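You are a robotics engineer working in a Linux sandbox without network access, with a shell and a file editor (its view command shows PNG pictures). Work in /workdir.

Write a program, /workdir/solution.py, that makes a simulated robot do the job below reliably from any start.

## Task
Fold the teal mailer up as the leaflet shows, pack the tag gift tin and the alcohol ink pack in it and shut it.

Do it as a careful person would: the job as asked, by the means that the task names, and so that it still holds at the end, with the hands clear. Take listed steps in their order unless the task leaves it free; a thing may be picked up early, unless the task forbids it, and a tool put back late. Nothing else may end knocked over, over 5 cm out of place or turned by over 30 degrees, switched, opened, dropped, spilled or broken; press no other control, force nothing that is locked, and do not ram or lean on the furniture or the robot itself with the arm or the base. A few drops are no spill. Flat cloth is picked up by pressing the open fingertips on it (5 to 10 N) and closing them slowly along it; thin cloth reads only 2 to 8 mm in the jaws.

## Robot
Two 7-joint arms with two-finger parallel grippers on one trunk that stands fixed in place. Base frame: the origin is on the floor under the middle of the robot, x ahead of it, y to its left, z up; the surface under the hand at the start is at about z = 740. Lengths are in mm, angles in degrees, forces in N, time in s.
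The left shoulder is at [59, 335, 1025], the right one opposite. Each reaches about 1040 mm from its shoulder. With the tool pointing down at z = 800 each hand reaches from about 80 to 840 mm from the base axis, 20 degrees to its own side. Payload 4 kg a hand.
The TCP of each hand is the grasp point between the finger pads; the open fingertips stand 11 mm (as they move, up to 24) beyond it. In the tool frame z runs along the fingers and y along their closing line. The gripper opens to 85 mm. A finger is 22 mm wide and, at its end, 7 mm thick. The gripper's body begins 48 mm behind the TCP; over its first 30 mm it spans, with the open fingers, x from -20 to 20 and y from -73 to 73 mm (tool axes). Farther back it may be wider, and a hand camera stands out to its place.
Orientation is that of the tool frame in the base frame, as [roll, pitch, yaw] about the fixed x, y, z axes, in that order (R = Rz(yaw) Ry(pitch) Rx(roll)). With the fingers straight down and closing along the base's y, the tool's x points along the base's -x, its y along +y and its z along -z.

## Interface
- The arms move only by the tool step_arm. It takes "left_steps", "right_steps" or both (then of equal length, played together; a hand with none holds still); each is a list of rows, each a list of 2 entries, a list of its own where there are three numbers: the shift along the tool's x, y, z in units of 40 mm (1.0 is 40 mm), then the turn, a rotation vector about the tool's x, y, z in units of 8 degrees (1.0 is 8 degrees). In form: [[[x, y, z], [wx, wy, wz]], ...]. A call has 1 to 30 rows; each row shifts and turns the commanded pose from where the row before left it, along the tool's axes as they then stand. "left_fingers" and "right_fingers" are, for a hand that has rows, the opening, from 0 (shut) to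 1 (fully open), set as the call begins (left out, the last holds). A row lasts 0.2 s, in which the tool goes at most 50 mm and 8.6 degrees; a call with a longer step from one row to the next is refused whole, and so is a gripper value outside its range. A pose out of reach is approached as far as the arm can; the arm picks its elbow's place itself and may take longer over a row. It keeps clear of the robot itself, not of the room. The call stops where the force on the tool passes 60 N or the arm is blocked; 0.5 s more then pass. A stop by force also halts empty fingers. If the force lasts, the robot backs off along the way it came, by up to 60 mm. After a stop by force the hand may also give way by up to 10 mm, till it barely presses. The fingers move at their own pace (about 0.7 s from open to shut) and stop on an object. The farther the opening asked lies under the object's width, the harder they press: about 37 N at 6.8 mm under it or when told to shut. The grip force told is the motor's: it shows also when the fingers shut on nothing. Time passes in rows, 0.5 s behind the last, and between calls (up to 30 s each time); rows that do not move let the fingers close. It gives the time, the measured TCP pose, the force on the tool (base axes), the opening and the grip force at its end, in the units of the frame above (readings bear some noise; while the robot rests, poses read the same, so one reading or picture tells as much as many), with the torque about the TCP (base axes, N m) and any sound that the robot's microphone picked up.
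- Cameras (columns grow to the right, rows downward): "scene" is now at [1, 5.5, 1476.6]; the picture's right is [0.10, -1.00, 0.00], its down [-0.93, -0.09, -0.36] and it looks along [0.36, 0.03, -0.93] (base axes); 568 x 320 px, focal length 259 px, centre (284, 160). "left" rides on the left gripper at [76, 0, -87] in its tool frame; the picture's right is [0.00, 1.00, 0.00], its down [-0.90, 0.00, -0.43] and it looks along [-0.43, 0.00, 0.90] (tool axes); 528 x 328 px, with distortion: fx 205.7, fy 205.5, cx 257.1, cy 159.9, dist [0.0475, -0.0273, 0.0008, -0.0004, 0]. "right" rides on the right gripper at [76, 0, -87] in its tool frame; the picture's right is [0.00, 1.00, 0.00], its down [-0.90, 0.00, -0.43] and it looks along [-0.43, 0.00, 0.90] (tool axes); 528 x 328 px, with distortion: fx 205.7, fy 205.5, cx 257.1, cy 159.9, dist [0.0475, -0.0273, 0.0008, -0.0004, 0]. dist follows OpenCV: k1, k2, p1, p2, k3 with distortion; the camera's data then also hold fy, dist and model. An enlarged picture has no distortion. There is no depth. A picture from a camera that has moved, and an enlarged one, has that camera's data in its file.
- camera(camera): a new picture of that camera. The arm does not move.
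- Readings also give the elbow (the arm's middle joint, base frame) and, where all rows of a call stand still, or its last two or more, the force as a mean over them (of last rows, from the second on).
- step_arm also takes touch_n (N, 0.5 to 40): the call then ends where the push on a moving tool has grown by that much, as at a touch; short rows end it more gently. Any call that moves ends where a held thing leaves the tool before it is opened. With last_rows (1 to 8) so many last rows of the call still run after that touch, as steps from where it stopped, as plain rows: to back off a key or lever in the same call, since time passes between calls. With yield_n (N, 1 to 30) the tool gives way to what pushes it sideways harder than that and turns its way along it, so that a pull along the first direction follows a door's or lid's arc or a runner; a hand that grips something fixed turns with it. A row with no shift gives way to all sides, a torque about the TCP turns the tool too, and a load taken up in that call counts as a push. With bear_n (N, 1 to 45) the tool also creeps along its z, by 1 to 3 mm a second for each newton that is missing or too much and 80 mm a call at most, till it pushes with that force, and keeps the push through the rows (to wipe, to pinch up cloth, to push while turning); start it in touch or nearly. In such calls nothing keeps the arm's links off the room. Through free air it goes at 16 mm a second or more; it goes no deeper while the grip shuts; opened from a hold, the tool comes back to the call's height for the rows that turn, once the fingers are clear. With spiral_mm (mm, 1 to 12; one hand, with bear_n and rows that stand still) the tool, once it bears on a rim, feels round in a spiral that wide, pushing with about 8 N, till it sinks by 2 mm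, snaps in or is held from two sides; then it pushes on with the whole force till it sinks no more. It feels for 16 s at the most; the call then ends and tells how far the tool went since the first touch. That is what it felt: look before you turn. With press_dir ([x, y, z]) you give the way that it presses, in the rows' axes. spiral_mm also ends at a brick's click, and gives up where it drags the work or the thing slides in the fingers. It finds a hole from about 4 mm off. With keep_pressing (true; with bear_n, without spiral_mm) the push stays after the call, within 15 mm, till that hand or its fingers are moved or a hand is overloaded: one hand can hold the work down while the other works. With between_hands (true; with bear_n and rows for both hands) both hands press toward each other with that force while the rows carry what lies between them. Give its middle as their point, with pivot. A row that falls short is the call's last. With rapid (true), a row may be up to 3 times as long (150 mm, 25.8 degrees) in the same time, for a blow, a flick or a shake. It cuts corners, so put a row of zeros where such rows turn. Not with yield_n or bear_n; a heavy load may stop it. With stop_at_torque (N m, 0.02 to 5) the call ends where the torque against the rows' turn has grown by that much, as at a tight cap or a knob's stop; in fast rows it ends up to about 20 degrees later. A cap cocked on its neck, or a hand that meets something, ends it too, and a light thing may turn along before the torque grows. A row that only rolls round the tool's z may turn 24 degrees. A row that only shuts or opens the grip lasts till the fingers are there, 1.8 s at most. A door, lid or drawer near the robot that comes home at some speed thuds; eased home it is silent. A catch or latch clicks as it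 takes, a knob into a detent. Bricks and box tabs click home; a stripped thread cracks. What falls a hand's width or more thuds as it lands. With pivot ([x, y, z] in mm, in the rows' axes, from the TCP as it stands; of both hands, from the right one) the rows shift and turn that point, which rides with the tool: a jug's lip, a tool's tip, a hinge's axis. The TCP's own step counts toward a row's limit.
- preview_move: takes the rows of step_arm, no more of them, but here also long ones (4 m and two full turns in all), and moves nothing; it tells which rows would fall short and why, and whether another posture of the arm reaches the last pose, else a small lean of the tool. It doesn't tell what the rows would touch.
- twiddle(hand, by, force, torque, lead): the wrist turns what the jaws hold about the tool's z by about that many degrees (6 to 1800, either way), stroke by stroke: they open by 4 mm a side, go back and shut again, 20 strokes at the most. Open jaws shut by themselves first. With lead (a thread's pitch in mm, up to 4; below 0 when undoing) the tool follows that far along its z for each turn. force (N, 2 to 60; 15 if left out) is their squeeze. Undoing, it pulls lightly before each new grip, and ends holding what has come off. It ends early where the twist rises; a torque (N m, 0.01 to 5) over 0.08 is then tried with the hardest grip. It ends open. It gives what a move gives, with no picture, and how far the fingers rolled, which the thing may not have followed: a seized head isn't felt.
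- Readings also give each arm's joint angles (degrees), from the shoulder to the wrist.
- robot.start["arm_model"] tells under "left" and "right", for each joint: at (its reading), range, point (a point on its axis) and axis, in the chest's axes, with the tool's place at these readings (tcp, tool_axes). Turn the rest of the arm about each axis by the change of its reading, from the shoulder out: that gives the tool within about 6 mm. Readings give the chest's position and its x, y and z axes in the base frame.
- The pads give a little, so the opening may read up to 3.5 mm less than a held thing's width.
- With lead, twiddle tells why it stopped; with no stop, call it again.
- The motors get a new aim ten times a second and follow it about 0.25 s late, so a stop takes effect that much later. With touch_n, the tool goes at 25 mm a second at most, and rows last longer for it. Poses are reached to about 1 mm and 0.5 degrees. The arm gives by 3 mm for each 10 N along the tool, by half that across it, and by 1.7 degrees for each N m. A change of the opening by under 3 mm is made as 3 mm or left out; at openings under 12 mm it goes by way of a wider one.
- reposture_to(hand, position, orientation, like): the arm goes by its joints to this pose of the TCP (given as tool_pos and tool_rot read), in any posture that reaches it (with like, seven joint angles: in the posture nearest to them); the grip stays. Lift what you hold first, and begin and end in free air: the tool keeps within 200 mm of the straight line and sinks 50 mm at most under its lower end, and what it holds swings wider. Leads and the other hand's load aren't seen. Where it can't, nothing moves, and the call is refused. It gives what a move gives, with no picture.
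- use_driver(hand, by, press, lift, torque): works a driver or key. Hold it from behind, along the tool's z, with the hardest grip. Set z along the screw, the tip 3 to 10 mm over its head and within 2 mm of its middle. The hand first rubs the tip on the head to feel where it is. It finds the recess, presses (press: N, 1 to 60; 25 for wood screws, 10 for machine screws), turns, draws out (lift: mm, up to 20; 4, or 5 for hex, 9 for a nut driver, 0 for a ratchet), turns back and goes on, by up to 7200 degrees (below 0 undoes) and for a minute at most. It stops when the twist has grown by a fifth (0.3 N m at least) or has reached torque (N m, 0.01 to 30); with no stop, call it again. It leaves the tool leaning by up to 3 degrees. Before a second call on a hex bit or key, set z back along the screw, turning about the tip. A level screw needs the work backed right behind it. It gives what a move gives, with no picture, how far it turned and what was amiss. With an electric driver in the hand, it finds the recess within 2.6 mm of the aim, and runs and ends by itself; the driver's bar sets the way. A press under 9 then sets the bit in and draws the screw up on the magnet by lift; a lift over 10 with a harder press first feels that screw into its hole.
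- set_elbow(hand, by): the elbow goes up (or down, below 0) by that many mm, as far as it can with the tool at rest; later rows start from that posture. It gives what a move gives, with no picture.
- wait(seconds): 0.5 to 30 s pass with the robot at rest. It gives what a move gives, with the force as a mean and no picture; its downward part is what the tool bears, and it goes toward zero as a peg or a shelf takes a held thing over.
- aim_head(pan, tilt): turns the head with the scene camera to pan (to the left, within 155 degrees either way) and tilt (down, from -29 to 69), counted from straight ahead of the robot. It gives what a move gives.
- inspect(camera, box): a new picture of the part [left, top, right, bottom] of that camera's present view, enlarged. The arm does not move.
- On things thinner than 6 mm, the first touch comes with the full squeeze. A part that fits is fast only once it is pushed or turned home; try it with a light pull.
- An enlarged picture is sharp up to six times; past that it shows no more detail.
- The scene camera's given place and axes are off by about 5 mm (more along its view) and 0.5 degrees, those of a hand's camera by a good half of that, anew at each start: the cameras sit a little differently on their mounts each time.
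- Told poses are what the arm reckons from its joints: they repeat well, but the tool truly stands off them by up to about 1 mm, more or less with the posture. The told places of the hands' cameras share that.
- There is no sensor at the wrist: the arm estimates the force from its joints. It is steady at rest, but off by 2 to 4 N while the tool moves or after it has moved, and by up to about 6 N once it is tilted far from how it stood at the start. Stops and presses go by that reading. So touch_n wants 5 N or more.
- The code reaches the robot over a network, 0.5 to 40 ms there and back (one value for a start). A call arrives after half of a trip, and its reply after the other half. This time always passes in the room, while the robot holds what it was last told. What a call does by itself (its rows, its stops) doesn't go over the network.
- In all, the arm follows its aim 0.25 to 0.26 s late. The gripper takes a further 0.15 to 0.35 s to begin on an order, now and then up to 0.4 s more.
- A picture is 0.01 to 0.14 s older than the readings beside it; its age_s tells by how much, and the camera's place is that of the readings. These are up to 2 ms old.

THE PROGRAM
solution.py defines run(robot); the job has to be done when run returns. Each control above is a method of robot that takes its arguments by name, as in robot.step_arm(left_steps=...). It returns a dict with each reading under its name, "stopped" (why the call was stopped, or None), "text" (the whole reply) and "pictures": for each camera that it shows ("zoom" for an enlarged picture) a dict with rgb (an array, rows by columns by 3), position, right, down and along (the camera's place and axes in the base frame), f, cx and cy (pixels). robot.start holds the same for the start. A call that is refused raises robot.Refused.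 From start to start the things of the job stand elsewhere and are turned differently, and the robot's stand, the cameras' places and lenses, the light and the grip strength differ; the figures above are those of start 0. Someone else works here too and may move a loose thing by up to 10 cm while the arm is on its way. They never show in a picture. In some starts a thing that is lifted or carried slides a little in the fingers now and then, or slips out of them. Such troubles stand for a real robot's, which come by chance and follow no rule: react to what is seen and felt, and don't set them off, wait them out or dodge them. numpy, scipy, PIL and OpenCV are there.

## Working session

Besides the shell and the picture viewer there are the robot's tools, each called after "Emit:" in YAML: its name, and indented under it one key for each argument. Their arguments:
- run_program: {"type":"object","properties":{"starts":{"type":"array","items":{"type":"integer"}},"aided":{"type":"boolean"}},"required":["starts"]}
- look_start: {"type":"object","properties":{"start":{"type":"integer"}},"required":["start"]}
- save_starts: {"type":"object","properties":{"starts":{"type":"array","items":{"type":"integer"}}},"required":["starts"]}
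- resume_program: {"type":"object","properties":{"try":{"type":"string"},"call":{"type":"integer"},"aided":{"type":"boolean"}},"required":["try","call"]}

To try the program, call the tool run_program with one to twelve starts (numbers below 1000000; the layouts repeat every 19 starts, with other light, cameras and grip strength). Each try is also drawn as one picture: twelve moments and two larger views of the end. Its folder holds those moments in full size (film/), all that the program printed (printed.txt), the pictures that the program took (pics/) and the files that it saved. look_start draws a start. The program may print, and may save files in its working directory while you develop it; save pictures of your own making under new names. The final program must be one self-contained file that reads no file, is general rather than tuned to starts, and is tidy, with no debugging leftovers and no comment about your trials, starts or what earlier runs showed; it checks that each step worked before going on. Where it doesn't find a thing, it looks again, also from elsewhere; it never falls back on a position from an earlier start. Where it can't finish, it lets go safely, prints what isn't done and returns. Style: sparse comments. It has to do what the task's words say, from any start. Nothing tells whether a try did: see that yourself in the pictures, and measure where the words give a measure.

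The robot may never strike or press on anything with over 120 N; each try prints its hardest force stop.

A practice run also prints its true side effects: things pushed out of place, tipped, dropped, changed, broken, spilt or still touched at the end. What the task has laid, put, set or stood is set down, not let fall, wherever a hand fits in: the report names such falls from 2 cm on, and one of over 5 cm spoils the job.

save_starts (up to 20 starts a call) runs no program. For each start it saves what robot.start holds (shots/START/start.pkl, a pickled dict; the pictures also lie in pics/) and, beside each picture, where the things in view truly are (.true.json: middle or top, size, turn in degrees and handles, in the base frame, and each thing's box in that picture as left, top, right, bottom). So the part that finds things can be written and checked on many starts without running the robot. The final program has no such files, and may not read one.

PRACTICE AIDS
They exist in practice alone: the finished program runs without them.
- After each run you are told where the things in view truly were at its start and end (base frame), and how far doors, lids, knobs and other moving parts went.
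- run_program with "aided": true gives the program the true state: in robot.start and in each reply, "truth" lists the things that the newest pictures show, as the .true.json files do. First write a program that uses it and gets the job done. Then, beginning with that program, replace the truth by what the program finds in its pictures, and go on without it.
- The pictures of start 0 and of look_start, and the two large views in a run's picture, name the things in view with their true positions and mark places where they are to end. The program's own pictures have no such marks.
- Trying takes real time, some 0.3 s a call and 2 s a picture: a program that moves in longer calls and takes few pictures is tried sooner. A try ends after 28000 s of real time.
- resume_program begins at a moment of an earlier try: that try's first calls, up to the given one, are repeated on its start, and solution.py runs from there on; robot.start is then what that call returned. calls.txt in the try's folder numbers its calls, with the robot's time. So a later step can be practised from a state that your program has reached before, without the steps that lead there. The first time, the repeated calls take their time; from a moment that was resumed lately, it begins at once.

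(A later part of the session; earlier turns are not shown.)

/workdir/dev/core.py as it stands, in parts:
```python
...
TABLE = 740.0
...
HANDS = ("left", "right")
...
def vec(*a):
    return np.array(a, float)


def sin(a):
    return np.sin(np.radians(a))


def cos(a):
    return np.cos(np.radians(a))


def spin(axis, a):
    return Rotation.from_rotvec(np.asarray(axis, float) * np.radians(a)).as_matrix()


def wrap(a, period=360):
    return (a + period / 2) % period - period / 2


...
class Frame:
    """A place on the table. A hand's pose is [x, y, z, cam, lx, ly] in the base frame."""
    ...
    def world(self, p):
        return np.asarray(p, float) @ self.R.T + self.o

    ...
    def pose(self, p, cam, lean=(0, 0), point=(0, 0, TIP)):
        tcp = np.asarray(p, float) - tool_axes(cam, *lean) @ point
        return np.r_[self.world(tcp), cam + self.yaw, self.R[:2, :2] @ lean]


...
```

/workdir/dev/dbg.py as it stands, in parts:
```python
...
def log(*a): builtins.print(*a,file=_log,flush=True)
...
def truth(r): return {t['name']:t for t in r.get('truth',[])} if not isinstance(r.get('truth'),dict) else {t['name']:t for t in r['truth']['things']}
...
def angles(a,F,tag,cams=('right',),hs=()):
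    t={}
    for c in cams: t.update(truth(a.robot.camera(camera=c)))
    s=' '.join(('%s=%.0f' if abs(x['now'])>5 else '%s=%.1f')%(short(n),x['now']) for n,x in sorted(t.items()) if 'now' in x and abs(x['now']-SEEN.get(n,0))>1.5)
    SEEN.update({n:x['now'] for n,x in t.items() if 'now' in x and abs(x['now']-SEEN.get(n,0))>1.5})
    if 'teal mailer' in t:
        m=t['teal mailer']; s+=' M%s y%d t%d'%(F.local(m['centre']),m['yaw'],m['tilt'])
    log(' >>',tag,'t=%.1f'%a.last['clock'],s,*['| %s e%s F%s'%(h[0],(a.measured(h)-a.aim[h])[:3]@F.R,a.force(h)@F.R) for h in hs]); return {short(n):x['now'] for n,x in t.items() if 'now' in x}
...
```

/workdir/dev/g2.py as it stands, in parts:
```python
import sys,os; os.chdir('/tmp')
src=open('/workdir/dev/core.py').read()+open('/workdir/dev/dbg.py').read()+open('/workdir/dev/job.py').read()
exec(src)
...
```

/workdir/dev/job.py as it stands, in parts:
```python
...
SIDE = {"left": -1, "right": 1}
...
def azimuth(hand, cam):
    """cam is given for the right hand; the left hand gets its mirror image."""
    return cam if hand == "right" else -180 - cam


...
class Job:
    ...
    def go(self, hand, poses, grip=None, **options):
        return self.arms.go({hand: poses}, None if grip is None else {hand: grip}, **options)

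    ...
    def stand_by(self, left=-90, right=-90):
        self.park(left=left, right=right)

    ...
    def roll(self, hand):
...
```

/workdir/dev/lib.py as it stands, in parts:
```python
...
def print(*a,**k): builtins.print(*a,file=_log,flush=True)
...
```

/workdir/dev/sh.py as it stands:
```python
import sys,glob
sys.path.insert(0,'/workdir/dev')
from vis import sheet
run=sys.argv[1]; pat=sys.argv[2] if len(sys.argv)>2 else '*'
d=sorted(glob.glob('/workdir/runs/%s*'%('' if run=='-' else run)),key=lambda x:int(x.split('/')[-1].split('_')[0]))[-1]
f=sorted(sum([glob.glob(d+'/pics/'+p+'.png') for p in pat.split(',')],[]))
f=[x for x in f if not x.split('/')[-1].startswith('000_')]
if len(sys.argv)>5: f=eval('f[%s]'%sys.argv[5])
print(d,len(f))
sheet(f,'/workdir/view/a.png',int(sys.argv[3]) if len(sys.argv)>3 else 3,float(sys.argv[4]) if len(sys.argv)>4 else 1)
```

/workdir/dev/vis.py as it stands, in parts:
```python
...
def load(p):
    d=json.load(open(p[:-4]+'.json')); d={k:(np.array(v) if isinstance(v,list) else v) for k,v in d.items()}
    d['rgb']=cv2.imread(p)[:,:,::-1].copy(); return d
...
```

View /workdir/view/a.png

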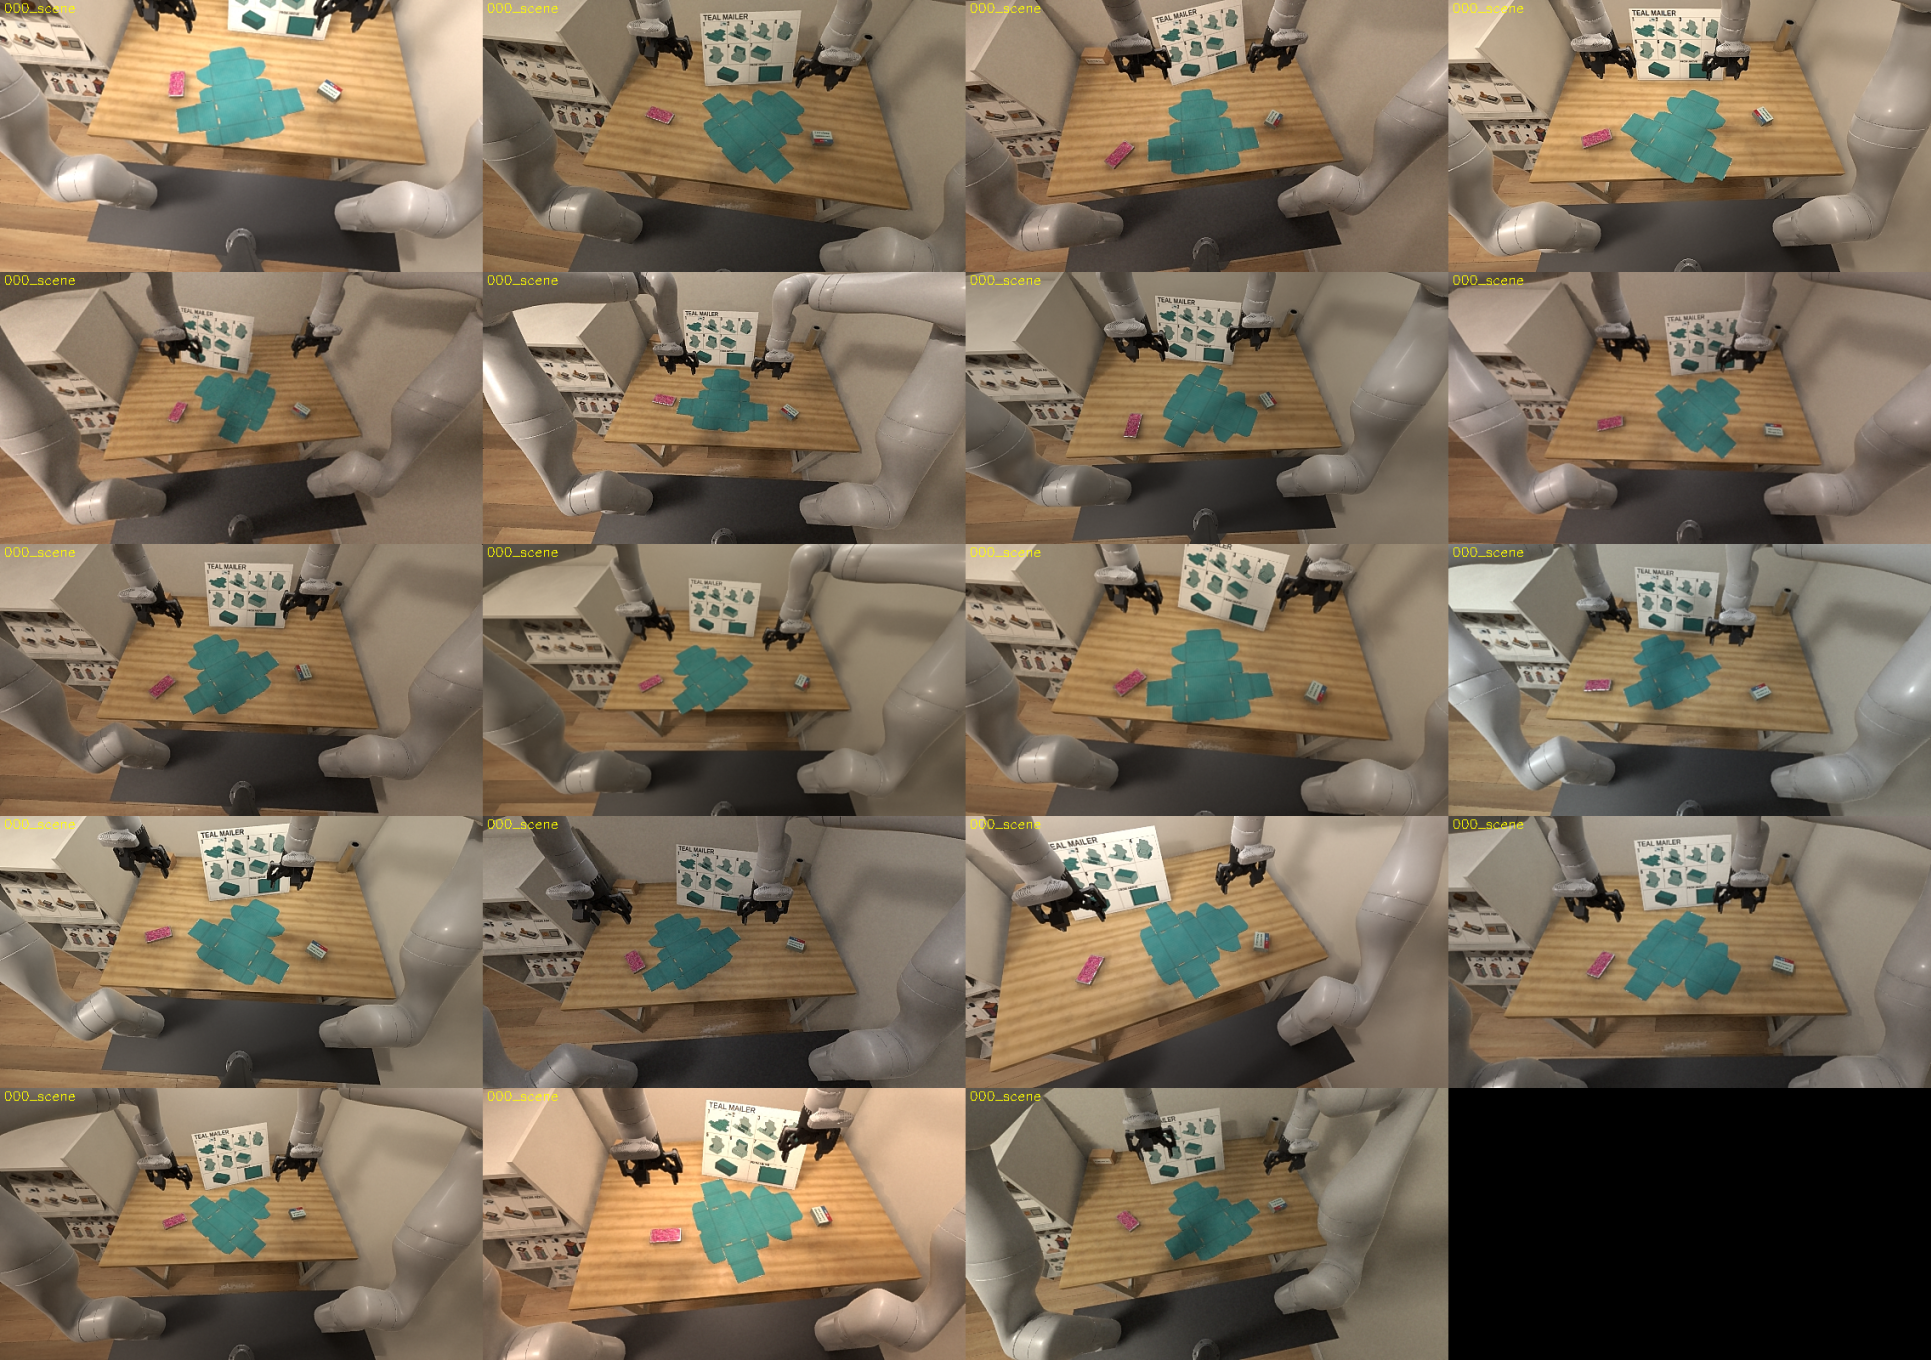

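```bash
cd /workdir; cat >> dev/dbg.py <<'E'
def keep(tag,r):
    pickle.dump(dict(pics=r['pictures'],truth=truth(r),**{k:r[k] for k in r if k.endswith(('_pos','_rot','_width'))}),open('d_%s.pkl'%tag,'wb'))
E
python3 - <<'E'
s=open('/workdir/dev/job.py').read()
s+='''
    def collect(self):
        r = self.robot
        r.aim_head(pan=0, tilt=60); keep('s0', r.camera(camera='scene'))
        for k, cams in enumerate(((-90, -90), (0, -180))):
            self.stand_by(*cams)
            for c in ('scene', 'left', 'right'):
                keep('%s%d' % (c, k), r.camera(camera=c))
        keep('zoom', r.inspect(camera='scene', box=[184, 70, 384, 220]))
        self.arms.go({h: self.box.pose((SIDE[h] * 150, 139, 90), azimuth(h, -180)) for h in HANDS})
        for c in ('left', 'right'):
            keep(c + '2', r.camera(camera=c))
        keep('zoomr', r.inspect(camera='right', box=[100, 0, 428, 200]))
'''
open('/workdir/dev/job.py','w').write(s)
E
dev/mk 'collect()'; python3 - <<'E'
import json
for i in range(19):
    d=json.load(open('/workdir/shots/%d/pics/000_scene.true.json'%i)); d=d if isinstance(d,list) else d['things']
    print([(x['centre'][2],x.get('size')) for x in d if x['name'] in('teal mailer','tag gift tin','alcohol ink pack')],end=' ')
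E
```

```text
[(741.0, [186.0, 113.0, 3.0]), (748.0, [117.0, 57.0, 17.0]), (754.0, [74.0, 55.0, 28.0])] [(741.0, [186.0, 113.0, 3.0]), (748.0, [117.0, 57.0, 17.0]), (754.0, [74.0, 55.0, 28.0])] [(741.0, [186.0, 113.0, 3.0]), (748.0, [117.0, 57.0, 17.0]), (754.0, [74.0, 55.0, 28.0])] [(741.0, [186.0, 113.0, 3.0]), (748.0, [117.0, 57.0, 17.0]), (754.0, [74.0, 55.0, 28.0])] [(741.0, [186.0, 113.0, 3.0]), (748.0, [117.0, 57.0, 17.0]), (754.0, [74.0, 55.0, 28.0])] [(741.0, [186.0, 113.0, 3.0]), (748.0, [117.0, 57.0, 17.0]), (754.0, [74.0, 55.0, 28.0])] [(741.0, [186.0, 113.0, 3.0]), (748.0, [117.0, 57.0, 17.0]), (754.0, [74.0, 55.0, 28.0])] [(741.0, [186.0, 113.0, 3.0]), (748.0, [117.0, 57.0, 17.0]), (754.0, [74.0, 55.0, 28.0])] [(741.0, [186.0, 113.0, 3.0]), (748.0, [117.0, 57.0, 17.0]), (754.0, [74.0, 55.0, 28.0])] [(741.0, [186.0, 113.0, 3.0]), (748.0, [117.0, 57.0, 17.0]), (754.0, [74.0, 55.0, 28.0])] [(741.0, [186.0, 113.0, 3.0]), (748.0, [117.0, 57.0, 17.0]), (754.0, [74.0, 55.0, 28.0])] [(741.0, [186.0, 113.0, 3.0]), (748.0, [117.0, 57.0, 17.0]), (754.0, [74.0, 55.0, 28.0])] [(741.0, [186.0, 113.0, 3.0]), (748.0, [117.0, 57.0, 17.0]), (754.0, [74.0, 55.0, 28.0])] [(741.0, [186.0, 113.0, 3.0]), (748.0, [117.0, 57.0, 17.0]), (754.0, [74.0, 55.0, 28.0])] [(742.0, [186.0, 113.0, 3.0]), (748.0, [117.0, 57.0, 17.0]), (754.0, [74.0, 55.0, 28.0])] [(741.0, [186.0, 113.0, 3.0]), (748.0, [117.0, 57.0, 17.0]), (754.0, [74.0, 55.0, 28.0])] [(741.0, [186.0, 113.0, 3.0]), (748.0, [117.0, 57.0, 17.0]), (754.0, [74.0, 55.0, 28.0])] [(741.0, [186.0, 113.0, 3.0]), (748.0, [117.0, 57.0, 17.0]), (754.0, [74.0, 55.0, 28.0])] [(741.0, [186.0, 113.0, 3.0]), (748.0, [117.0, 57.0, 17.0]), (754.0, [74.0, 55.0, 28.0])] 
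```

Emit:
run_program:
  starts: [21,32]
  aided: true

```text
start 21: the program ran to its end; ended at 10 s after 18 calls; force stops 0; side effects: none; picture: runs/060_start21/film.png
truly, at the start (base frame, mm): teal mailer middle [346.0, -35.0, 741.0], turned -89.0 degrees; tag gift tin middle [335.0, 317.0, 748.0], turned 138.0 degrees; teal mailer inside top [350.0, -35.0, 743.0], turned -89.0 degrees; alcohol ink pack middle [421.0, -365.0, 754.0], turned -41.0 degrees; teal mailer right lid wing middle [528.0, -140.0, 741.0], turned to 0.0 degrees (shut 90.0, open 0.0); teal mailer right back ear middle [437.0, -149.0, 741.0], turned to 0.0 degrees (shut 90.0, open 0.0); teal mailer right inner wall middle [348.0, -238.0, 741.0], turned to 0.0 degrees (shut 90.0, open 0.0); teal mailer right wall top middle [348.0, -200.0, 741.0], turned to 0.0 degrees (shut 90.0, open 0.0); teal mailer right outer wall middle [348.0, -163.0, 741.0], turned to -0.0 degrees (shut 90.0, open 0.0); teal mailer lid middle [527.0, -33.0, 741.0], turned to -0.0 degrees (shut 90.0, open 0.0); teal mailer back wall middle [437.0, -34.0, 741.0], turned to -0.0 degrees (shut 90.0, open 0.0); teal mailer left back ear middle [435.0, 81.0, 741.0], turned to 0.0 degrees (shut 90.0, open 0.0); teal mailer tuck flap middle [612.0, -32.0, 741.0], turned to -0.0 degrees (shut 90.0, open 0.0); teal mailer left wall top middle [345.0, 131.0, 741.0], turned to 0.0 degrees (shut 90.0, open 0.0); teal mailer left inner wall middle [344.0, 169.0, 741.0], turned to 0.0 degrees (shut 90.0, open 0.0); teal mailer left outer wall middle [345.0, 93.0, 741.0], turned to -0.0 degrees (shut 90.0, open 0.0)
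truly, at the end (base frame, mm): teal mailer middle [346.0, -35.0, 741.0], turned -89.0 degrees; tag gift tin middle [335.0, 317.0, 748.0], turned 138.0 degrees; teal mailer inside top [350.0, -35.0, 743.0], turned -89.0 degrees; alcohol ink pack middle [421.0, -365.0, 754.0], turned -41.0 degrees; teal mailer right lid wing middle [528.0, -140.0, 741.0], turned to 0.0 degrees (shut 90.0, open 0.0); teal mailer left back ear middle [435.0, 81.0, 741.0], turned to 0.0 degrees (shut 90.0, open 0.0); teal mailer right back ear middle [437.0, -149.0, 741.0], turned to 0.0 degrees (shut 90.0, open 0.0); teal mailer left lid wing middle [525.0, 75.0, 741.0], turned to 0.0 degrees (shut 90.0, open 0.0); teal mailer left wall top middle [345.0, 131.0, 741.0], turned to 0.0 degrees (shut 90.0, open 0.0); teal mailer left outer wall middle [345.0, 93.0, 741.0], turned to -0.0 degrees (shut 90.0, open 0.0); teal mailer right wall top middle [348.0, -200.0, 741.0], turned to 0.0 degrees (shut 90.0, open 0.0); teal mailer right outer wall middle [348.0, -163.0, 741.0], turned to -0.0 degrees (shut 90.0, open 0.0); teal mailer left inner wall middle [344.0, 169.0, 741.0], turned to 0.0 degrees (shut 90.0, open 0.0); teal mailer right inner wall middle [348.0, -238.0, 741.0], turned to 0.0 degrees (shut 90.0, open 0.0); teal mailer lid middle [527.0, -33.0, 741.0], turned to -0.0 degrees (shut 90.0, open 0.0); teal mailer back wall middle [437.0, -34.0, 741.0], turned to -0.0 degrees (shut 90.0, open 0.0)
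truly, parts that move: teal mailer right lid wing turns from 90 (shut) to 0 (open) degrees: 0 at the start, 0 to 0 on the way, 0 at the end; teal mailer right back ear turns from 90 (shut) to 0 (open) degrees: 0 at the start, 0 to 0 on the way, 0 at the end; teal mailer right inner wall turns from 90 (shut) to 0 (open) degrees: 0 at the start, 0 to 0 on the way, 0 at the end; teal mailer right wall top turns from 90 (shut) to 0 (open) degrees: 0 at the start, 0 to 0 on the way, 0 at the end; teal mailer right outer wall turns from 90 (shut) to 0 (open) degrees: -0 at the start, -0 to -0 on the way, -0 at the end; teal mailer lid turns from 90 (shut) to 0 (open) degrees: -0 at the start, -0 to -0 on the way, -0 at the end; teal mailer back wall turns from 90 (shut) to 0 (open) degrees: -0 at the start, -0 to -0 on the way, -0 at the end; teal mailer left back ear turns from 90 (shut) to 0 (open) degrees: 0 at the start, 0 to 0 on the way, 0 at the end

start 32: the program ran to its end; ended at 30 s after 16 calls; force stops 0; side effects: none; picture: runs/060_start32/film.png
truly, at the start (base frame, mm): teal mailer middle [523.0, 113.0, 741.0], turned -58.0 degrees; tag gift tin middle [503.0, 381.0, 748.0], turned -147.0 degrees; teal mailer inside top [527.0, 116.0, 743.0], turned -58.0 degrees; alcohol ink pack middle [549.0, -365.0, 754.0], turned 62.0 degrees; teal mailer left back ear middle [537.0, 259.0, 741.0], turned to 0.0 degrees (shut 90.0, open 0.0); teal mailer left inner wall middle [415.0, 285.0, 741.0], turned to 0.0 degrees (shut 90.0, open 0.0); teal mailer left wall top middle [435.0, 253.0, 741.0], turned to 0.0 degrees (shut 90.0, open 0.0); teal mailer left lid wing middle [618.0, 301.0, 741.0], turned to 0.0 degrees (shut 90.0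, open 0.0); teal mailer left outer wall middle [455.0, 222.0, 741.0], turned to -0.0 degrees (shut 90.0, open 0.0); teal mailer back wall middle [600.0, 162.0, 741.0], turned to -0.0 degrees (shut 90.0, open 0.0); teal mailer left front ear middle [386.0, 163.0, 741.0], turned to -0.0 degrees (shut 90.0, open 0.0); teal mailer lid middle [676.0, 210.0, 741.0], turned to -0.0 degrees (shut 90.0, open 0.0); teal mailer right front ear middle [509.0, -32.0, 741.0], turned to -0.0 degrees (shut 90.0, open 0.0); teal mailer tuck flap middle [748.0, 256.0, 741.0], turned to -0.0 degrees (shut 90.0, open 0.0); teal mailer front wall middle [447.0, 65.0, 741.0], turned to 0.0 degrees (shut 90.0, open 0.0); teal mailer right wall top middle [612.0, -27.0, 741.0], turned to 0.0 degrees (shut 90.0, open 0.0)
truly, at the end (base frame, mm): teal mailer middle [523.0, 113.0, 741.0], turned -58.0 degrees; tag gift tin middle [503.0, 381.0, 748.0], turned -147.0 degrees; teal mailer inside top [527.0, 116.0, 743.0], turned -58.0 degrees; alcohol ink pack middle [549.0, -365.0, 754.0], turned 62.0 degrees; teal mailer left back ear middle [537.0, 259.0, 741.0], turned to 0.0 degrees (shut 90.0, open 0.0); teal mailer right back ear middle [661.0, 64.0, 741.0], turned to 0.0 degrees (shut 90.0, open 0.0); teal mailer left lid wing middle [618.0, 301.0, 741.0], turned to 0.0 degrees (shut 90.0, open 0.0); teal mailer right wall top middle [612.0, -27.0, 741.0], turned to 0.0 degrees (shut 90.0, open 0.0); teal mailer right outer wall middle [592.0, 5.0, 741.0], turned to -0.0 degrees (shut 90.0, open 0.0); teal mailer right lid wing middle [733.0, 119.0, 741.0], turned to 0.0 degrees (shut 90.0, open 0.0); teal mailer right inner wall middle [632.0, -58.0, 741.0], turned to 0.0 degrees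 (shut 90.0, open 0.0); teal mailer left wall top middle [435.0, 253.0, 741.0], turned to 0.0 degrees (shut 90.0, open 0.0); teal mailer left outer wall middle [455.0, 222.0, 741.0], turned to -0.0 degrees (shut 90.0, open 0.0); teal mailer left inner wall middle [415.0, 285.0, 741.0], turned to 0.0 degrees (shut 90.0, open 0.0); teal mailer back wall middle [600.0, 162.0, 741.0], turned to -0.0 degrees (shut 90.0, open 0.0); teal mailer lid middle [676.0, 210.0, 741.0], turned to -0.0 degrees (shut 90.0, open 0.0)
truly, parts that move: teal mailer left back ear turns from 90 (shut) to 0 (open) degrees: 0 at the start, 0 to 0 on the way, 0 at the end; teal mailer left inner wall turns from 90 (shut) to 0 (open) degrees: 0 at the start, 0 to 0 on the way, 0 at the end; teal mailer left wall top turns from 90 (shut) to 0 (open) degrees: 0 at the start, 0 to 0 on the way, 0 at the end; teal mailer left lid wing turns from 90 (shut) to 0 (open) degrees: 0 at the start, 0 to 0 on the way, 0 at the end; teal mailer left outer wall turns from 90 (shut) to 0 (open) degrees: -0 at the start, -0 to -0 on the way, -0 at the end; teal mailer back wall turns from 90 (shut) to 0 (open) degrees: -0 at the start, -0 to -0 on the way, -0 at the end; teal mailer left front ear turns from 90 (shut) to 0 (open) degrees: -0 at the start, -0 to -0 on the way, -0 at the end; teal mailer lid turns from 90 (shut) to 0 (open) degrees: -0 at the start, -0 to -0 on the way, -0 at the end
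```

```bash
cd /workdir; cat runs/060_start32/log.txt; ls runs/060_start32 runs/060_start32/pics | tr '\n' ' '; python3 dev/sh.py 060_start32 '*' 4 0.8; python3 - <<'E'
import pickle
d=pickle.load(open('/workdir/runs/060_start32/d_zoom.pkl','rb'))
for k,p in d['pics'].items(): print(k,{a:(b if a!='rgb' else b.shape) for a,b in p.items()})
d=pickle.load(open('/workdir/runs/060_start32/d_zoomr.pkl','rb'))
for k,p in d['pics'].items(): print(k,{a:(b if a!='rgb' else b.shape) for a,b in p.items()})
d=pickle.load(open('/workdir/runs/060_start32/d_right2.pkl','rb'))
for k,p in d['pics'].items(): print(k,{a:(b if a!='rgb' else b.shape) for a,b in p.items()})
print(d['truth']['teal mailer'])
E
```

```text
== collect()
  reposture 17.6 s
   J left [ -4  13 -16 109   5  58 165] el [ 153  342 1435]
  TEXT t=29.8 right hand out of reach, approached as far as the arm can: row 13 (row 13: joint 4 at its end (1 is at the shoulder); short by 13.0 mm and 1.0 degrees)
ABORT
runs/060_start32: calls.txt d_left0.pkl d_left1.pkl d_right0.pkl d_right1.pkl d_s0.pkl d_scene0.pkl d_scene1.pkl d_zoom.pkl film film.png log.txt pics printed.txt solution.py  runs/060_start32/pics: 000_left.json 000_left.png 000_right.json 000_right.png 000_scene.json 000_scene.png 001_scene.json 001_scene.png 003_scene.json 003_scene.png 008_scene.json 008_scene.png 009_left.json 009_left.png 010_right.json 010_right.png 013_scene.json 013_scene.png 014_left.json 014_left.png 015_right.json 015_right.png 016_zoom.json 016_zoom.png /workdir/runs/060_start32 9
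zoom {'position': array([1.2400e+01, 1.0000e-01, 1.4863e+03]), 'right': array([ 0., -1.,  0.]), 'down': array([-0.8658,  0.    , -0.5004]), 'along': array([ 0.5004,  0.    , -0.8658]), 'f': 435.1, 'cx': 284.0, 'cy': 192.0, 'age_s': 0.085, 'rgb': (320, 568, 3)}Traceback (most recent call last):
  File "<stdin>", line 4, in <module>
FileNotFoundError: [Errno 2] No such file or directory: '/workdir/runs/060_start32/d_zoomr.pkl'
```

View /workdir/view/a.png

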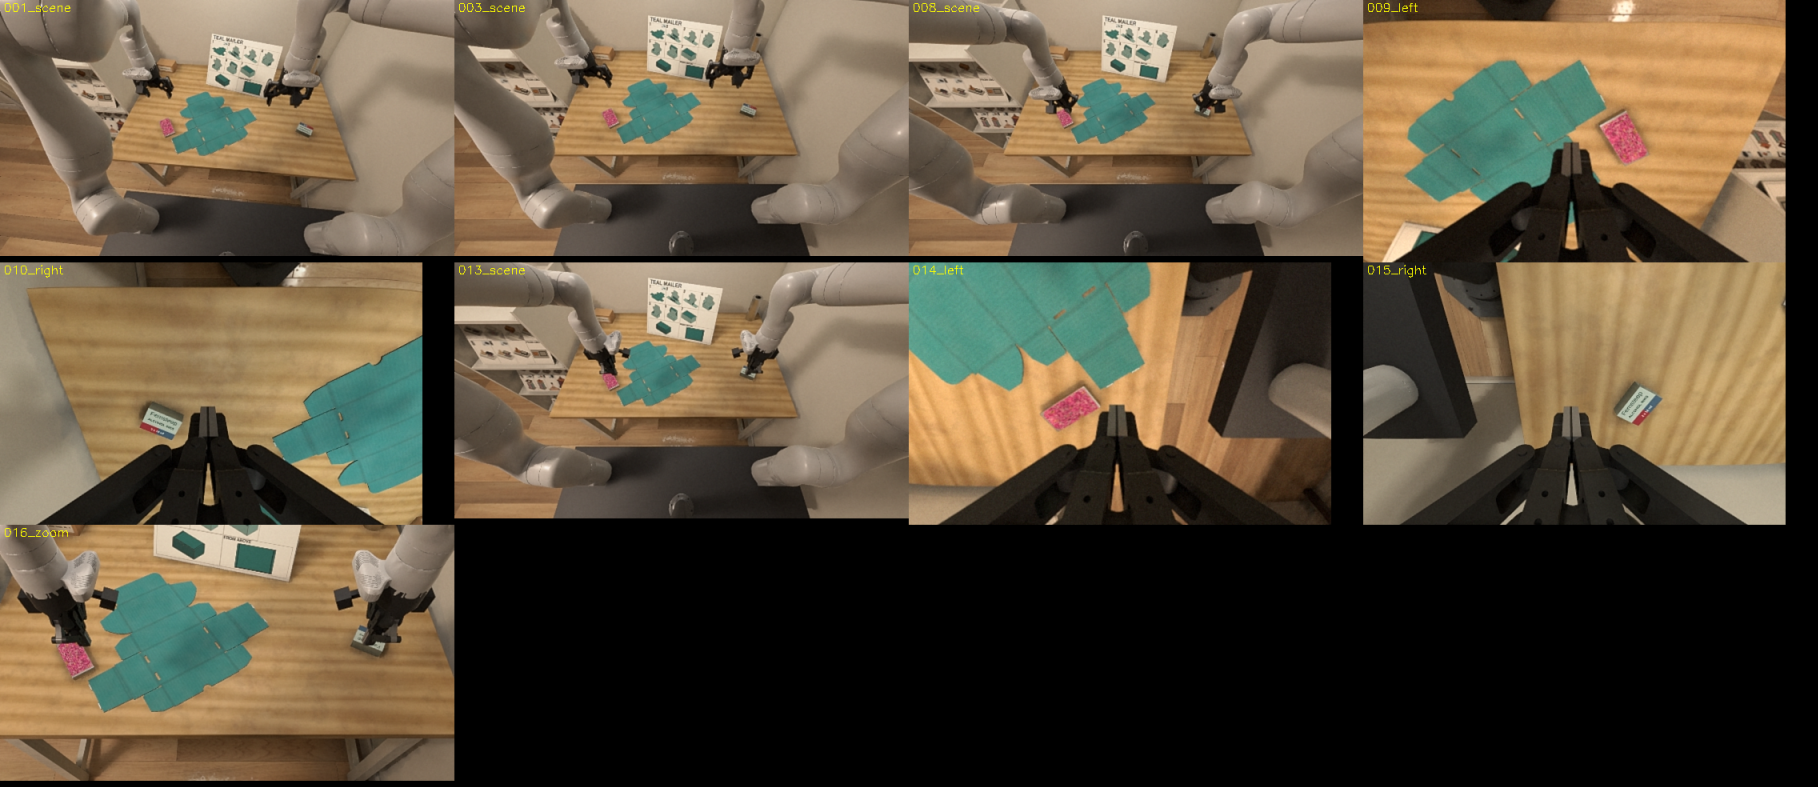

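```bash
cd /workdir; cat > dev/see.py <<'E'


CARD = 2.7
HALF = CARD / 2


def rectangle(u0, u1, v0, v1):
    return [(u0, v0), (u1, v0), (u1, v1), (u0, v1)]


def mailer_panels():
    """name: (parent, a point of the crease, the direction away from it, outline), all on the flat blank."""
    corner = [(57 + 20 * cos(a), 277 + 20 * sin(a)) for a in (0, 30, 60, 90)]
    notch = [(10 * cos(a), -125 + 10 * sin(a)) for a in (180, 135, 90, 45, 0)]
    panels = {
        "base": (None, (0, 0), Y, rectangle(-93.3, 93.3, -56.5, 56.5)),
        "front": ("base", (0, -56.5), -Y, [(89.8, -125), (89.8, -56.5), (-89.8, -56.5), (-89.8, -125), *notch]),
        "back": ("base", (0, 56.5), Y, rectangle(-89.8, 89.8, 56.5, 125.4)),
        "lid": ("back", (0, 125.4), Y, rectangle(-82, 82, 125.4, 235.2)),
        "tuck": ("lid", (0, 235.2), Y, [(-77, 235.2), (77, 235.2), *corner, *[(-u, v) for u, v in corner[::-1]]]),
    }
    ear = np.array([(89.8, 59), (141, 59), (141, 108), (117, 121), (89.8, 122.5)])
    for hand, s in SIDE.items():
        for name, parent, u, outline in (
                ("front ear", "front", 89.8, ear * (1, -1)),
                ("back ear", "back", 89.8, ear),
                ("wing", "lid", 82, [(82, 127), (100, 131), (120, 146), (141, 172), (141, 206), (82, 226)]),
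                ("wall", "base", 93.3, rectangle(93.3, 162.4, -57.5, 57.5)),
                ("top", hand + " wall", 162.4, rectangle(162.4, 169.1, -55, 55)),
                ("inner", hand + " top", 169.1, [(169.1, -53.5), (234.5, -51), (234.5, 51), (169.1, 53.5)])):
            panels[f"{hand} {name}"] = (parent, (s * u, 0), s * X, np.multiply(outline, (s, 1)))
    return panels


class View:
    """A picture with its camera. The mount's error (mm, degrees, in camera axes) is shared by that camera's views."""

    def __init__(self, picture, mount):
        self.picture, self.mount = picture, mount
        self.size = picture["rgb"].shape[:2]
        r, g, b = np.moveaxis(picture["rgb"].astype("f4") + 4, -1, 0)
        yellow, red = np.log((r + g) / (2 * b)), np.log(r / g)
        warm = (yellow > 0.35) & (red > 0) & (r > 50)
        self.yellow, self.red = (np.median(c[warm]) if warm.any() else 0.5 for c in (yellow, red))
        self.tint = cv2.GaussianBlur(np.dstack([yellow - self.yellow, red - self.red]), (0, 0), 0.6)
        self.wood = (self.tint[..., 0] > -0.35 * self.yellow) & (abs(self.tint[..., 1]) < 0.17) & (r > 35)
        self.teal = (red < self.red - 0.42) & (g > 18)
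        self.green = g - r

    def camera(self):
        axes = np.array([self.picture[k] for k in ("right", "down", "along")])
        return self.picture["position"] + self.mount[:3] @ axes, spin(self.mount[3:], 1) @ axes

    def project(self, points):
        position, axes = self.camera()
        p = (points - position) @ axes.T
        x, y = np.moveaxis(np.clip(p[..., :2] / np.maximum(p[..., 2:], 1), -9, 9), -1, 0)
        k1, k2, p1, p2, k3 = self.picture.get("dist", np.zeros(5))
        r = np.minimum(x * x + y * y, 2.6)
        g = 1 + r * (k1 + r * (k2 + r * k3))
        x, y = x * g + 2 * p1 * x * y + p2 * (r + 2 * x * x), y * g + p1 * (r + 2 * y * y) + 2 * p2 * x * y
        f, fy = self.picture["f"], self.picture.get("fy", self.picture["f"])
        return np.stack([self.picture["cx"] + f * x, self.picture["cy"] + fy * y], -1) - 0.5

    @staticmethod
    def sample(layer, pixels):
        pixels = pixels.astype("f4")
        return cv2.remap(layer.astype("f4"), pixels[..., 0], pixels[..., 1], cv2.INTER_LINEAR)


class Shape:
    """Flat plates whose outline is fitted to pictures. Its values are x, y, yaw and any angles."""

    def __init__(self, outlines, half, values):
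        self.values, self.half = values, half
        self.rims = []
        for outline in outlines:
            corners = np.array(outline, float)
            corners = corners[::1 if cv2.contourArea(corners.astype("f4"), True) > 0 else -1]
            sides = zip(corners, np.roll(corners, -1, 0))
            rim = np.vstack([np.linspace(a, b, int(np.hypot(*(b - a)) / 5) + 1, endpoint=False) for a, b in sides])
            self.rims.append(np.c_[rim, np.zeros(len(rim))])

    @property
    def frame(self):
        return Frame(*(self.values[k] for k in ("x", "y", "yaw")))

    def outlines(self, view):
        """The rims of the faces that the camera looks at, in the base frame."""
        eye = view.camera()[0]
        return [rim @ R.T + t + R[:, 2] * self.half * np.sign((eye - t) @ R[:, 2]) for rim, (R, t) in zip(self.rims, self.plates())]

    def mask(self, size, polygons):
        mask = np.zeros(size, "u1")
        for polygon in polygons:
            cv2.fillPoly(mask, [np.round(polygon * 8).astype("i4")], 1, shift=3)
        return mask

    def silhouette(self, view):
        return self.mask(view.size, [view.project(o) for o in self.outlines(view)])

    def marks(self, view):
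        """The middles of all the rims' pieces, in pixels."""
        return view.project(np.vstack([(o + np.roll(o, -1, 0)) / 2 for o in self.outlines(view)]))

    def edges(self, view, reach):
        """Which marks found the thing's edge within reach pixels, their outward normals, the edge's place, and how many were in sight."""
        rims = [view.project(o) for o in self.outlines(view)]
        steps = np.vstack([(np.roll(p, -1, 0) - p) * np.sign(cv2.contourArea(p.astype("f4"), True)) for p in rims])
        normals = steps[:, ::-1] * (1, -1) / (np.hypot(*steps.T)[:, None] + 1e-6)
        marks, mask = self.marks(view), self.mask(view.size, rims)
        rim = (view.sample(1 - mask, marks + 2.5 * normals) > 0.99) & (view.sample(mask, marks - 2.5 * normals) > 0.99)
        offsets = np.arange(-reach - 3, reach + 4)
        probes = marks[:, None] + offsets[:, None] * normals[:, None]
        inside, contrast = (view.sample(layer, probes) for layer in self.layers(view))
        inside, wood = inside > 0.5, view.sample(view.wood, probes) > 0.5
        drop = inside[:, 1:-5] & inside[:, 3:-3] & ~inside[:, 4:-2] & wood[:, 6:]
        at = np.argmin(np.where(drop, abs(offsets[3:-3] + 0.5), 99), 1)
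        window = at[:, None] + np.arange(1, 6)
        fall = np.maximum(np.take_along_axis(-np.diff(contrast), window, 1), 1e-6) ** 2
        place = (fall * (offsets[window] + 0.5)).sum(1) / fall.sum(1)
        found = rim & drop.any(1)
        in_sight = rim & (inside | wood)[:, [reach, reach + 6]].all(1)
        return found, normals[found], (marks + place[:, None] * normals)[found], in_sight.sum()

    def fit(self, views, doubt, mounts=(), reaches=(12, 8, 5, 3, 3)):
        """Adjusts the values named in doubt (their spreads) and the given mounts. Returns the share of the outline that fits."""
        slots = [(self.values, k, self.values[k], s) for k, s in doubt.items()]
        slots += [(m, i, 0, 4 if i < 3 else 0.4) for m in mounts for i in range(6)]
        prior, spread = np.array([s[2:] for s in slots], float).T
        for reach in reaches:
            edges = [self.edges(v, reach) for v in views]

            def misfit():
                return np.concatenate([((self.marks(v)[e[0]] - e[2]) * e[1]).sum(1) for v, e in zip(views, edges)])

            miss, columns = misfit(), []
            for holder, key, *_ in slots:
                holder[key] += 0.01
                columns.append((misfit() - miss) / 0.01)
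                holder[key] -= 0.01
            J, step = np.array(columns).T, np.zeros(len(slots))
            strayed = np.array([holder[key] for holder, key, *_ in slots]) - prior
            for scale in (reach, reach / 2, reach / 4, reach / 5):
                w = 0.5 / (1 + ((miss + J @ step) / scale) ** 2) ** 2
                step = -np.linalg.solve(J.T @ (J * w[:, None]) + np.diag(spread ** -2), J.T @ (w * miss) + strayed / spread ** 2)
            for (holder, key, *_), change in zip(slots, step):
                holder[key] += change
        self.miss = miss + J @ step
        return (abs(self.miss) < 1.5).sum() / (sum(e[3] for e in edges) + 10)

    def evidence(self, view):
        return self.layers(view)[0].astype("f4") - view.wood

    def scan(self, views, name, trials):
        """Sets one value to the trial at which the silhouette covers the thing best."""
        evidence, scores = [self.evidence(v) for v in views], []
        for self.values[name] in trials:
            scores.append(sum((e * self.silhouette(v)).sum() for v, e in zip(views, evidence)))
        self.values[name] = float(trials[np.argmax(scores)])

    def search(self, view, yaws, reach, cell=4):
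        """Finds the thing within reach of where it was, by its silhouette cast on the table."""
        n = int((reach + 330) / cell)
        centre, eye = self.frame.o, view.camera()[0]
        grid = np.mgrid[-n:n + 1, -n:n + 1, :1][:, :, :, 0].T * cell + centre
        evidence, best = view.sample(self.evidence(view), view.project(grid)), (-np.inf,)
        m = int(330 / cell)
        for self.values["yaw"] in yaws:
            casts = [eye + (o - eye) * (eye[2] - TABLE) / (eye[2] - o[:, 2:]) for o in self.outlines(view)]
            template = self.mask((2 * m + 1, 2 * m + 1), [(c - centre)[:, :2] / cell + m for c in casts])
            _, score, _, place = cv2.minMaxLoc(cv2.matchTemplate(evidence, template.astype("f4"), cv2.TM_CCORR))
            best = max(best, (score / template.sum() ** 0.5, self.values["yaw"], *(centre[:2] + (np.array(place) + m - n) * cell)))
        self.values.update(zip(("yaw", "x", "y"), map(float, best[1:])))


class Mailer(Shape):
    def __init__(self):
        self.panels = mailer_panels()
        super().__init__([p[3] for p in self.panels.values()], HALF, dict.fromkeys(self.panels, 0.0) | dict(x=450.0, y=0.0, yaw=-90.0))

    def plates(self):
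        frame = self.frame
        plates = {None: (frame.R, frame.world(HALF * Z))}
        for name, (parent, point, out, _) in self.panels.items():
            (R, t), turn, p = plates[parent], spin((out[1], -out[0], 0), self.values[name]), vec(*point, 0)
            plates[name] = R @ turn, t + R @ (p - turn @ p)
        return list(plates.values())[1:]

    def layers(self, view):
        return view.teal, view.green
E
cat > dev/v.py <<'E'
import sys,os,json,pickle,glob,time
exec(open('/workdir/dev/core.py').read()+open('/workdir/dev/see.py').read())
np.set_printoptions(precision=2,suppress=True,linewidth=200)
def loadpic(p):
    d=json.load(open(p[:-4]+'.json')); d={k:(np.array(v) if isinstance(v,list) else v) for k,v in d.items()}
    d['rgb']=cv2.imread(p)[:,:,::-1].copy(); return d
def true(i):
    t={}
    for c in ('scene','left','right'):
        d=json.load(open('/workdir/shots/%d/pics/000_%s.true.json'%(i,c))); d=d if isinstance(d,list) else d['things']
        t.update({x['name']:x for x in d})
    return t
def overlay(shape,v,k=2,reach=3):
    im=cv2.resize(v.picture['rgb'][:,:,::-1],None,fx=k,fy=k,interpolation=cv2.INTER_CUBIC)
    for o in shape.outlines(v): cv2.polylines(im,[np.round(((v.project(o)+.5)*k-.5)*8).astype('i4')],True,(0,0,255),1,cv2.LINE_AA,3)
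    for p in shape.edges(v,reach)[2]: cv2.circle(im,tuple(np.round(((p+.5)*k-.5)*8).astype(int)),10,(0,255,255),-1,cv2.LINE_AA,3)
    return im
def grid(ims,cols,out='/workdir/view/a.png',scale=1):
    h=max(i.shape[0] for i in ims); w=max(i.shape[1] for i in ims); o=[]
    for i in ims: c=np.zeros((h,w,3),'u1'); c[:i.shape[0],:i.shape[1]]=i; o.append(c)
    while len(o)%cols: o.append(o[0]*0)
    im=np.vstack([np.hstack(o[i:i+cols]) for i in range(0,len(o),cols)])
    cv2.imwrite(out,cv2.resize(im,None,fx=scale,fy=scale,interpolation=cv2.INTER_AREA))
def classes(v):
    im=np.zeros(v.size+(3,),'u1'); im[v.wood]=(60,140,200); im[v.teal]=(160,160,0); return im
E
cat > /tmp/t.py <<'E'
exec(open('/workdir/dev/v.py').read())
ims=[]
for i in range(19):
    s=pickle.load(open('/workdir/shots/%d/start.pkl'%i,'rb')); t=true(i)['teal mailer']
    M={c:np.zeros(6) for c in s['pictures']}; V={c:View(p,M[c]) for c,p in s['pictures'].items()}
    m=Mailer(); t0=time.time(); m.search(V['scene'],np.arange(0,360,5),260); t1=time.time()
    q=m.fit([V['scene']],dict(x=20,y=20,yaw=8)); e=lambda:np.r_[m.frame.o[:2]-t['centre'][:2],wrap(m.values['yaw']-t['yaw'])]
    e1=e(); q2=m.fit(list(V.values()),dict(x=20,y=20,yaw=8),list(M.values()))
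    print(i,'%.1f %.1f'%(t1-t0,time.time()-t1),'%.2f %.2f'%(q,q2),e1,e(),'rms %.2f'%m.miss.std(),*['%.2f %.2f'%(v.yellow,v.red) for v in V.values()])
    if i in (0,4,11,13,17,18): ims+=[classes(v) for v in V.values()]
grid(ims,6,scale=.55)
E
python3 /tmp/t.py
```

```text
Traceback (most recent call last):
  File "/tmp/t.py", line 7, in <module>
    q=m.fit([V['scene']],dict(x=20,y=20,yaw=8)); e=lambda:np.r_[m.frame.o[:2]-t['centre'][:2],wrap(m.values['yaw']-t['yaw'])]
  File "<string>", line 265, in fit
  File "<string>", line 257, in edges
IndexError: boolean index did not match indexed array along axis 1; size of axis is 2 but size of corresponding boolean axis is 1218
```

View /workdir/view/a.png

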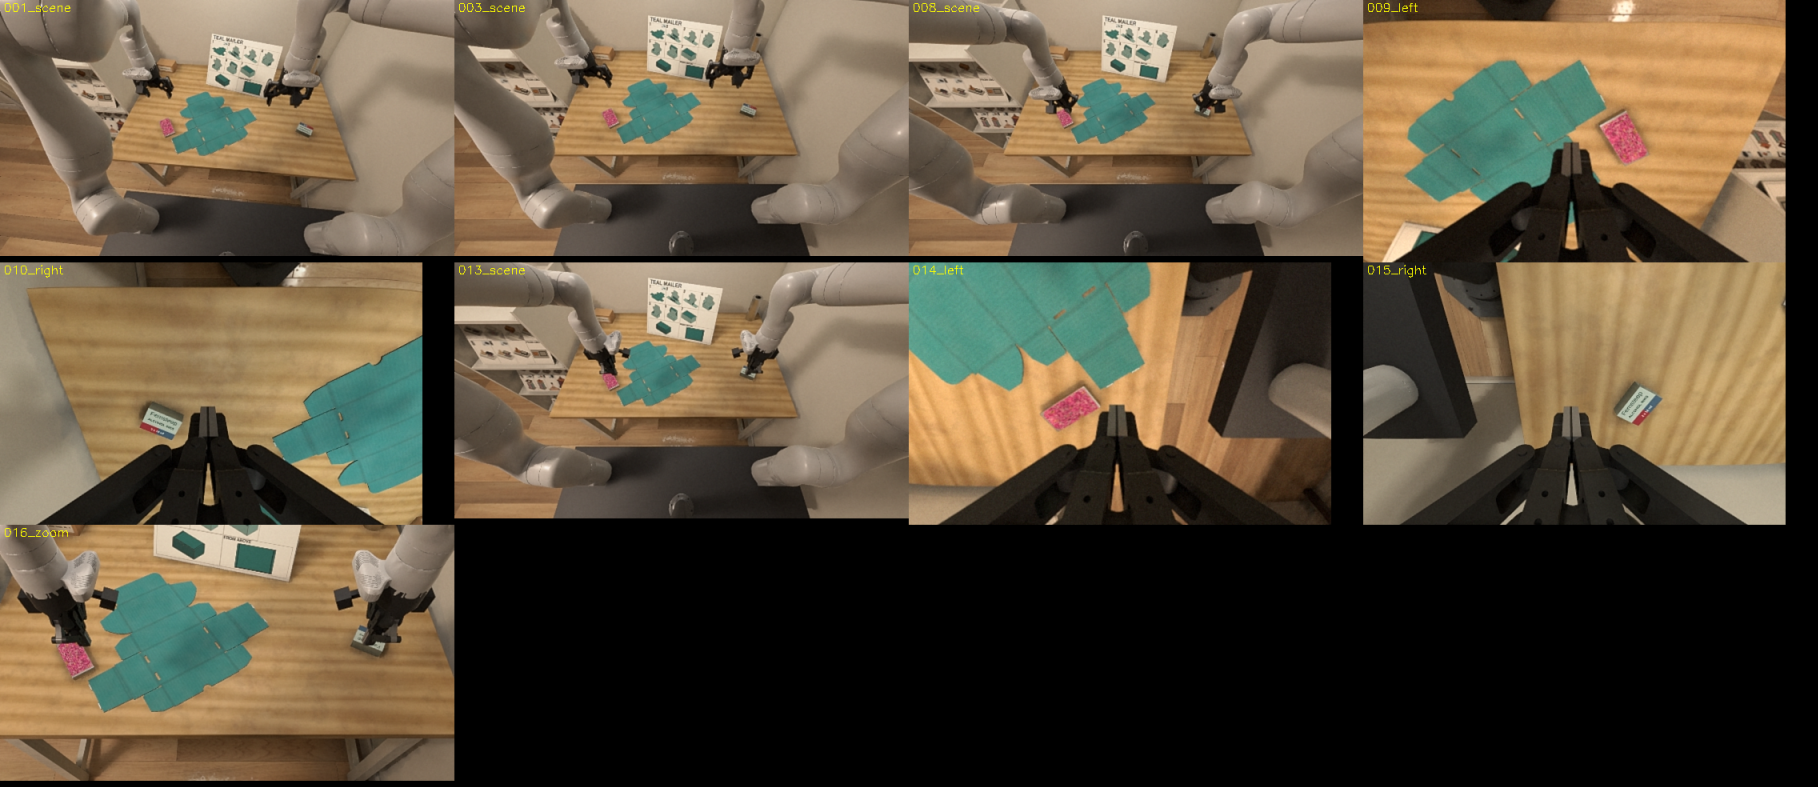

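```bash
cd /workdir; python3 - <<'E'
s=open('dev/see.py').read()
s=s.replace('''        pixels = pixels.astype("f4")
        return cv2.remap(layer.astype("f4"), pixels[..., 0], pixels[..., 1], cv2.INTER_LINEAR)''','''        where = pixels.astype("f4").reshape(len(pixels), -1, 2)
        return cv2.remap(layer.astype("f4"), where, None, cv2.INTER_LINEAR).reshape(pixels.shape[:-1])''')
open('dev/see.py','w').write(s)
E
python3 /tmp/t.py
```

```text
0 0.7 0.5 0.94 0.95 [-8.78  1.55  0.19] [-0.07  1.47  0.24] rms 0.37 0.48 0.24 0.61 0.30 0.50 0.22
1 0.3 0.4 0.97 0.97 [ 8.12  1.16 -0.44] [ 4.1  -0.34 -0.26] rms 0.32 0.55 0.26 0.59 0.24 0.61 0.30
2 0.4 0.5 0.97 0.98 [-4.76  2.58 -0.43] [-1.61 -1.12 -0.35] rms 0.37 0.56 0.28 0.58 0.26 0.62 0.30
3 0.3 0.6 0.96 0.97 [4.77 3.31 0.27] [-0.77  0.13  0.42] rms 0.32 0.55 0.25 0.57 0.24 0.58 0.27
4 0.3 0.7 0.94 0.95 [11.64 -1.11 -0.22] [ 3.46  1.06 -0.11] rms 0.32 0.54 0.29 0.57 0.29 0.54 0.27
5 0.4 0.7 0.97 0.96 [-6.57 -1.55 -0.21] [ 0.08  1.55 -0.28] rms 0.38 0.51 0.26 0.60 0.33 0.53 0.25
6 0.6 0.5 0.96 0.96 [-5.28  6.54 -0.24] [-1.7  -0.48 -0.45] rms 0.32 0.51 0.25 0.59 0.25 0.55 0.26
7 0.4 0.5 0.95 0.96 [-3.88 -2.91 -0.06] [ 1.53 -0.99  0.27] rms 0.32 0.51 0.28 0.54 0.24 0.53 0.23
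8 0.4 0.5 0.98 0.98 [-4.   -4.37  0.05] [ 1.07 -0.18  0.33] rms 0.31 0.54 0.27 0.56 0.26 0.55 0.26
9 0.3 0.4 0.76 0.96 [-20.5    0.47   0.73] [-2.31  2.88  0.32] rms 0.33 0.54 0.26 0.51 0.22 0.54 0.24
10 0.3 0.4 0.88 0.96 [-5.85  7.25 -0.2 ] [ 0.15  2.56 -0.07] rms 0.34 0.54 0.25 0.49 0.20 0.55 0.25
11 0.3 0.5 0.94 0.93 [ 1.96 -0.65  0.34] [0.11 1.64 0.23] rms 0.34 0.42 0.18 0.49 0.22 0.54 0.26
12 0.4 0.5 0.97 0.98 [11.91 12.37  0.2 ] [ 2.37  2.58 -0.22] rms 0.32 0.50 0.23 0.57 0.24 0.58 0.27
13 0.4 0.4 0.96 0.97 [-3.54 -4.35  0.74] [-4.38 -0.43  0.6 ] rms 0.34 0.48 0.24 0.51 0.26 0.50 0.26
14 0.4 0.5 0.95 0.94 [ 0.07 -3.92 -0.32] [-1.1   0.14 -0.21] rms 0.29 0.49 0.23 0.56 0.27 0.52 0.25
15 0.4 0.5 0.93 0.95 [-6.62  3.49  0.18] [-2.16  2.58  0.12] rms 0.35 0.46 0.22 0.53 0.24 0.49 0.21
16 0.3 0.4 0.97 0.94 [ 5.52 -1.64  0.29] [ 2.15 -1.62  0.25] rms 0.33 0.54 0.27 0.52 0.22 0.53 0.22
17 0.3 0.4 0.96 0.96 [-4.18 -5.97 -0.23] [-2.27 -1.01 -0.21] rms 0.31 0.61 0.31 0.54 0.24 0.54 0.26
18 0.3 0.5 0.97 0.98 [5.72 5.52 0.43] [-1.03 -0.62 -0.04] rms 0.31 0.52 0.23 0.55 0.25 0.55 0.24
```

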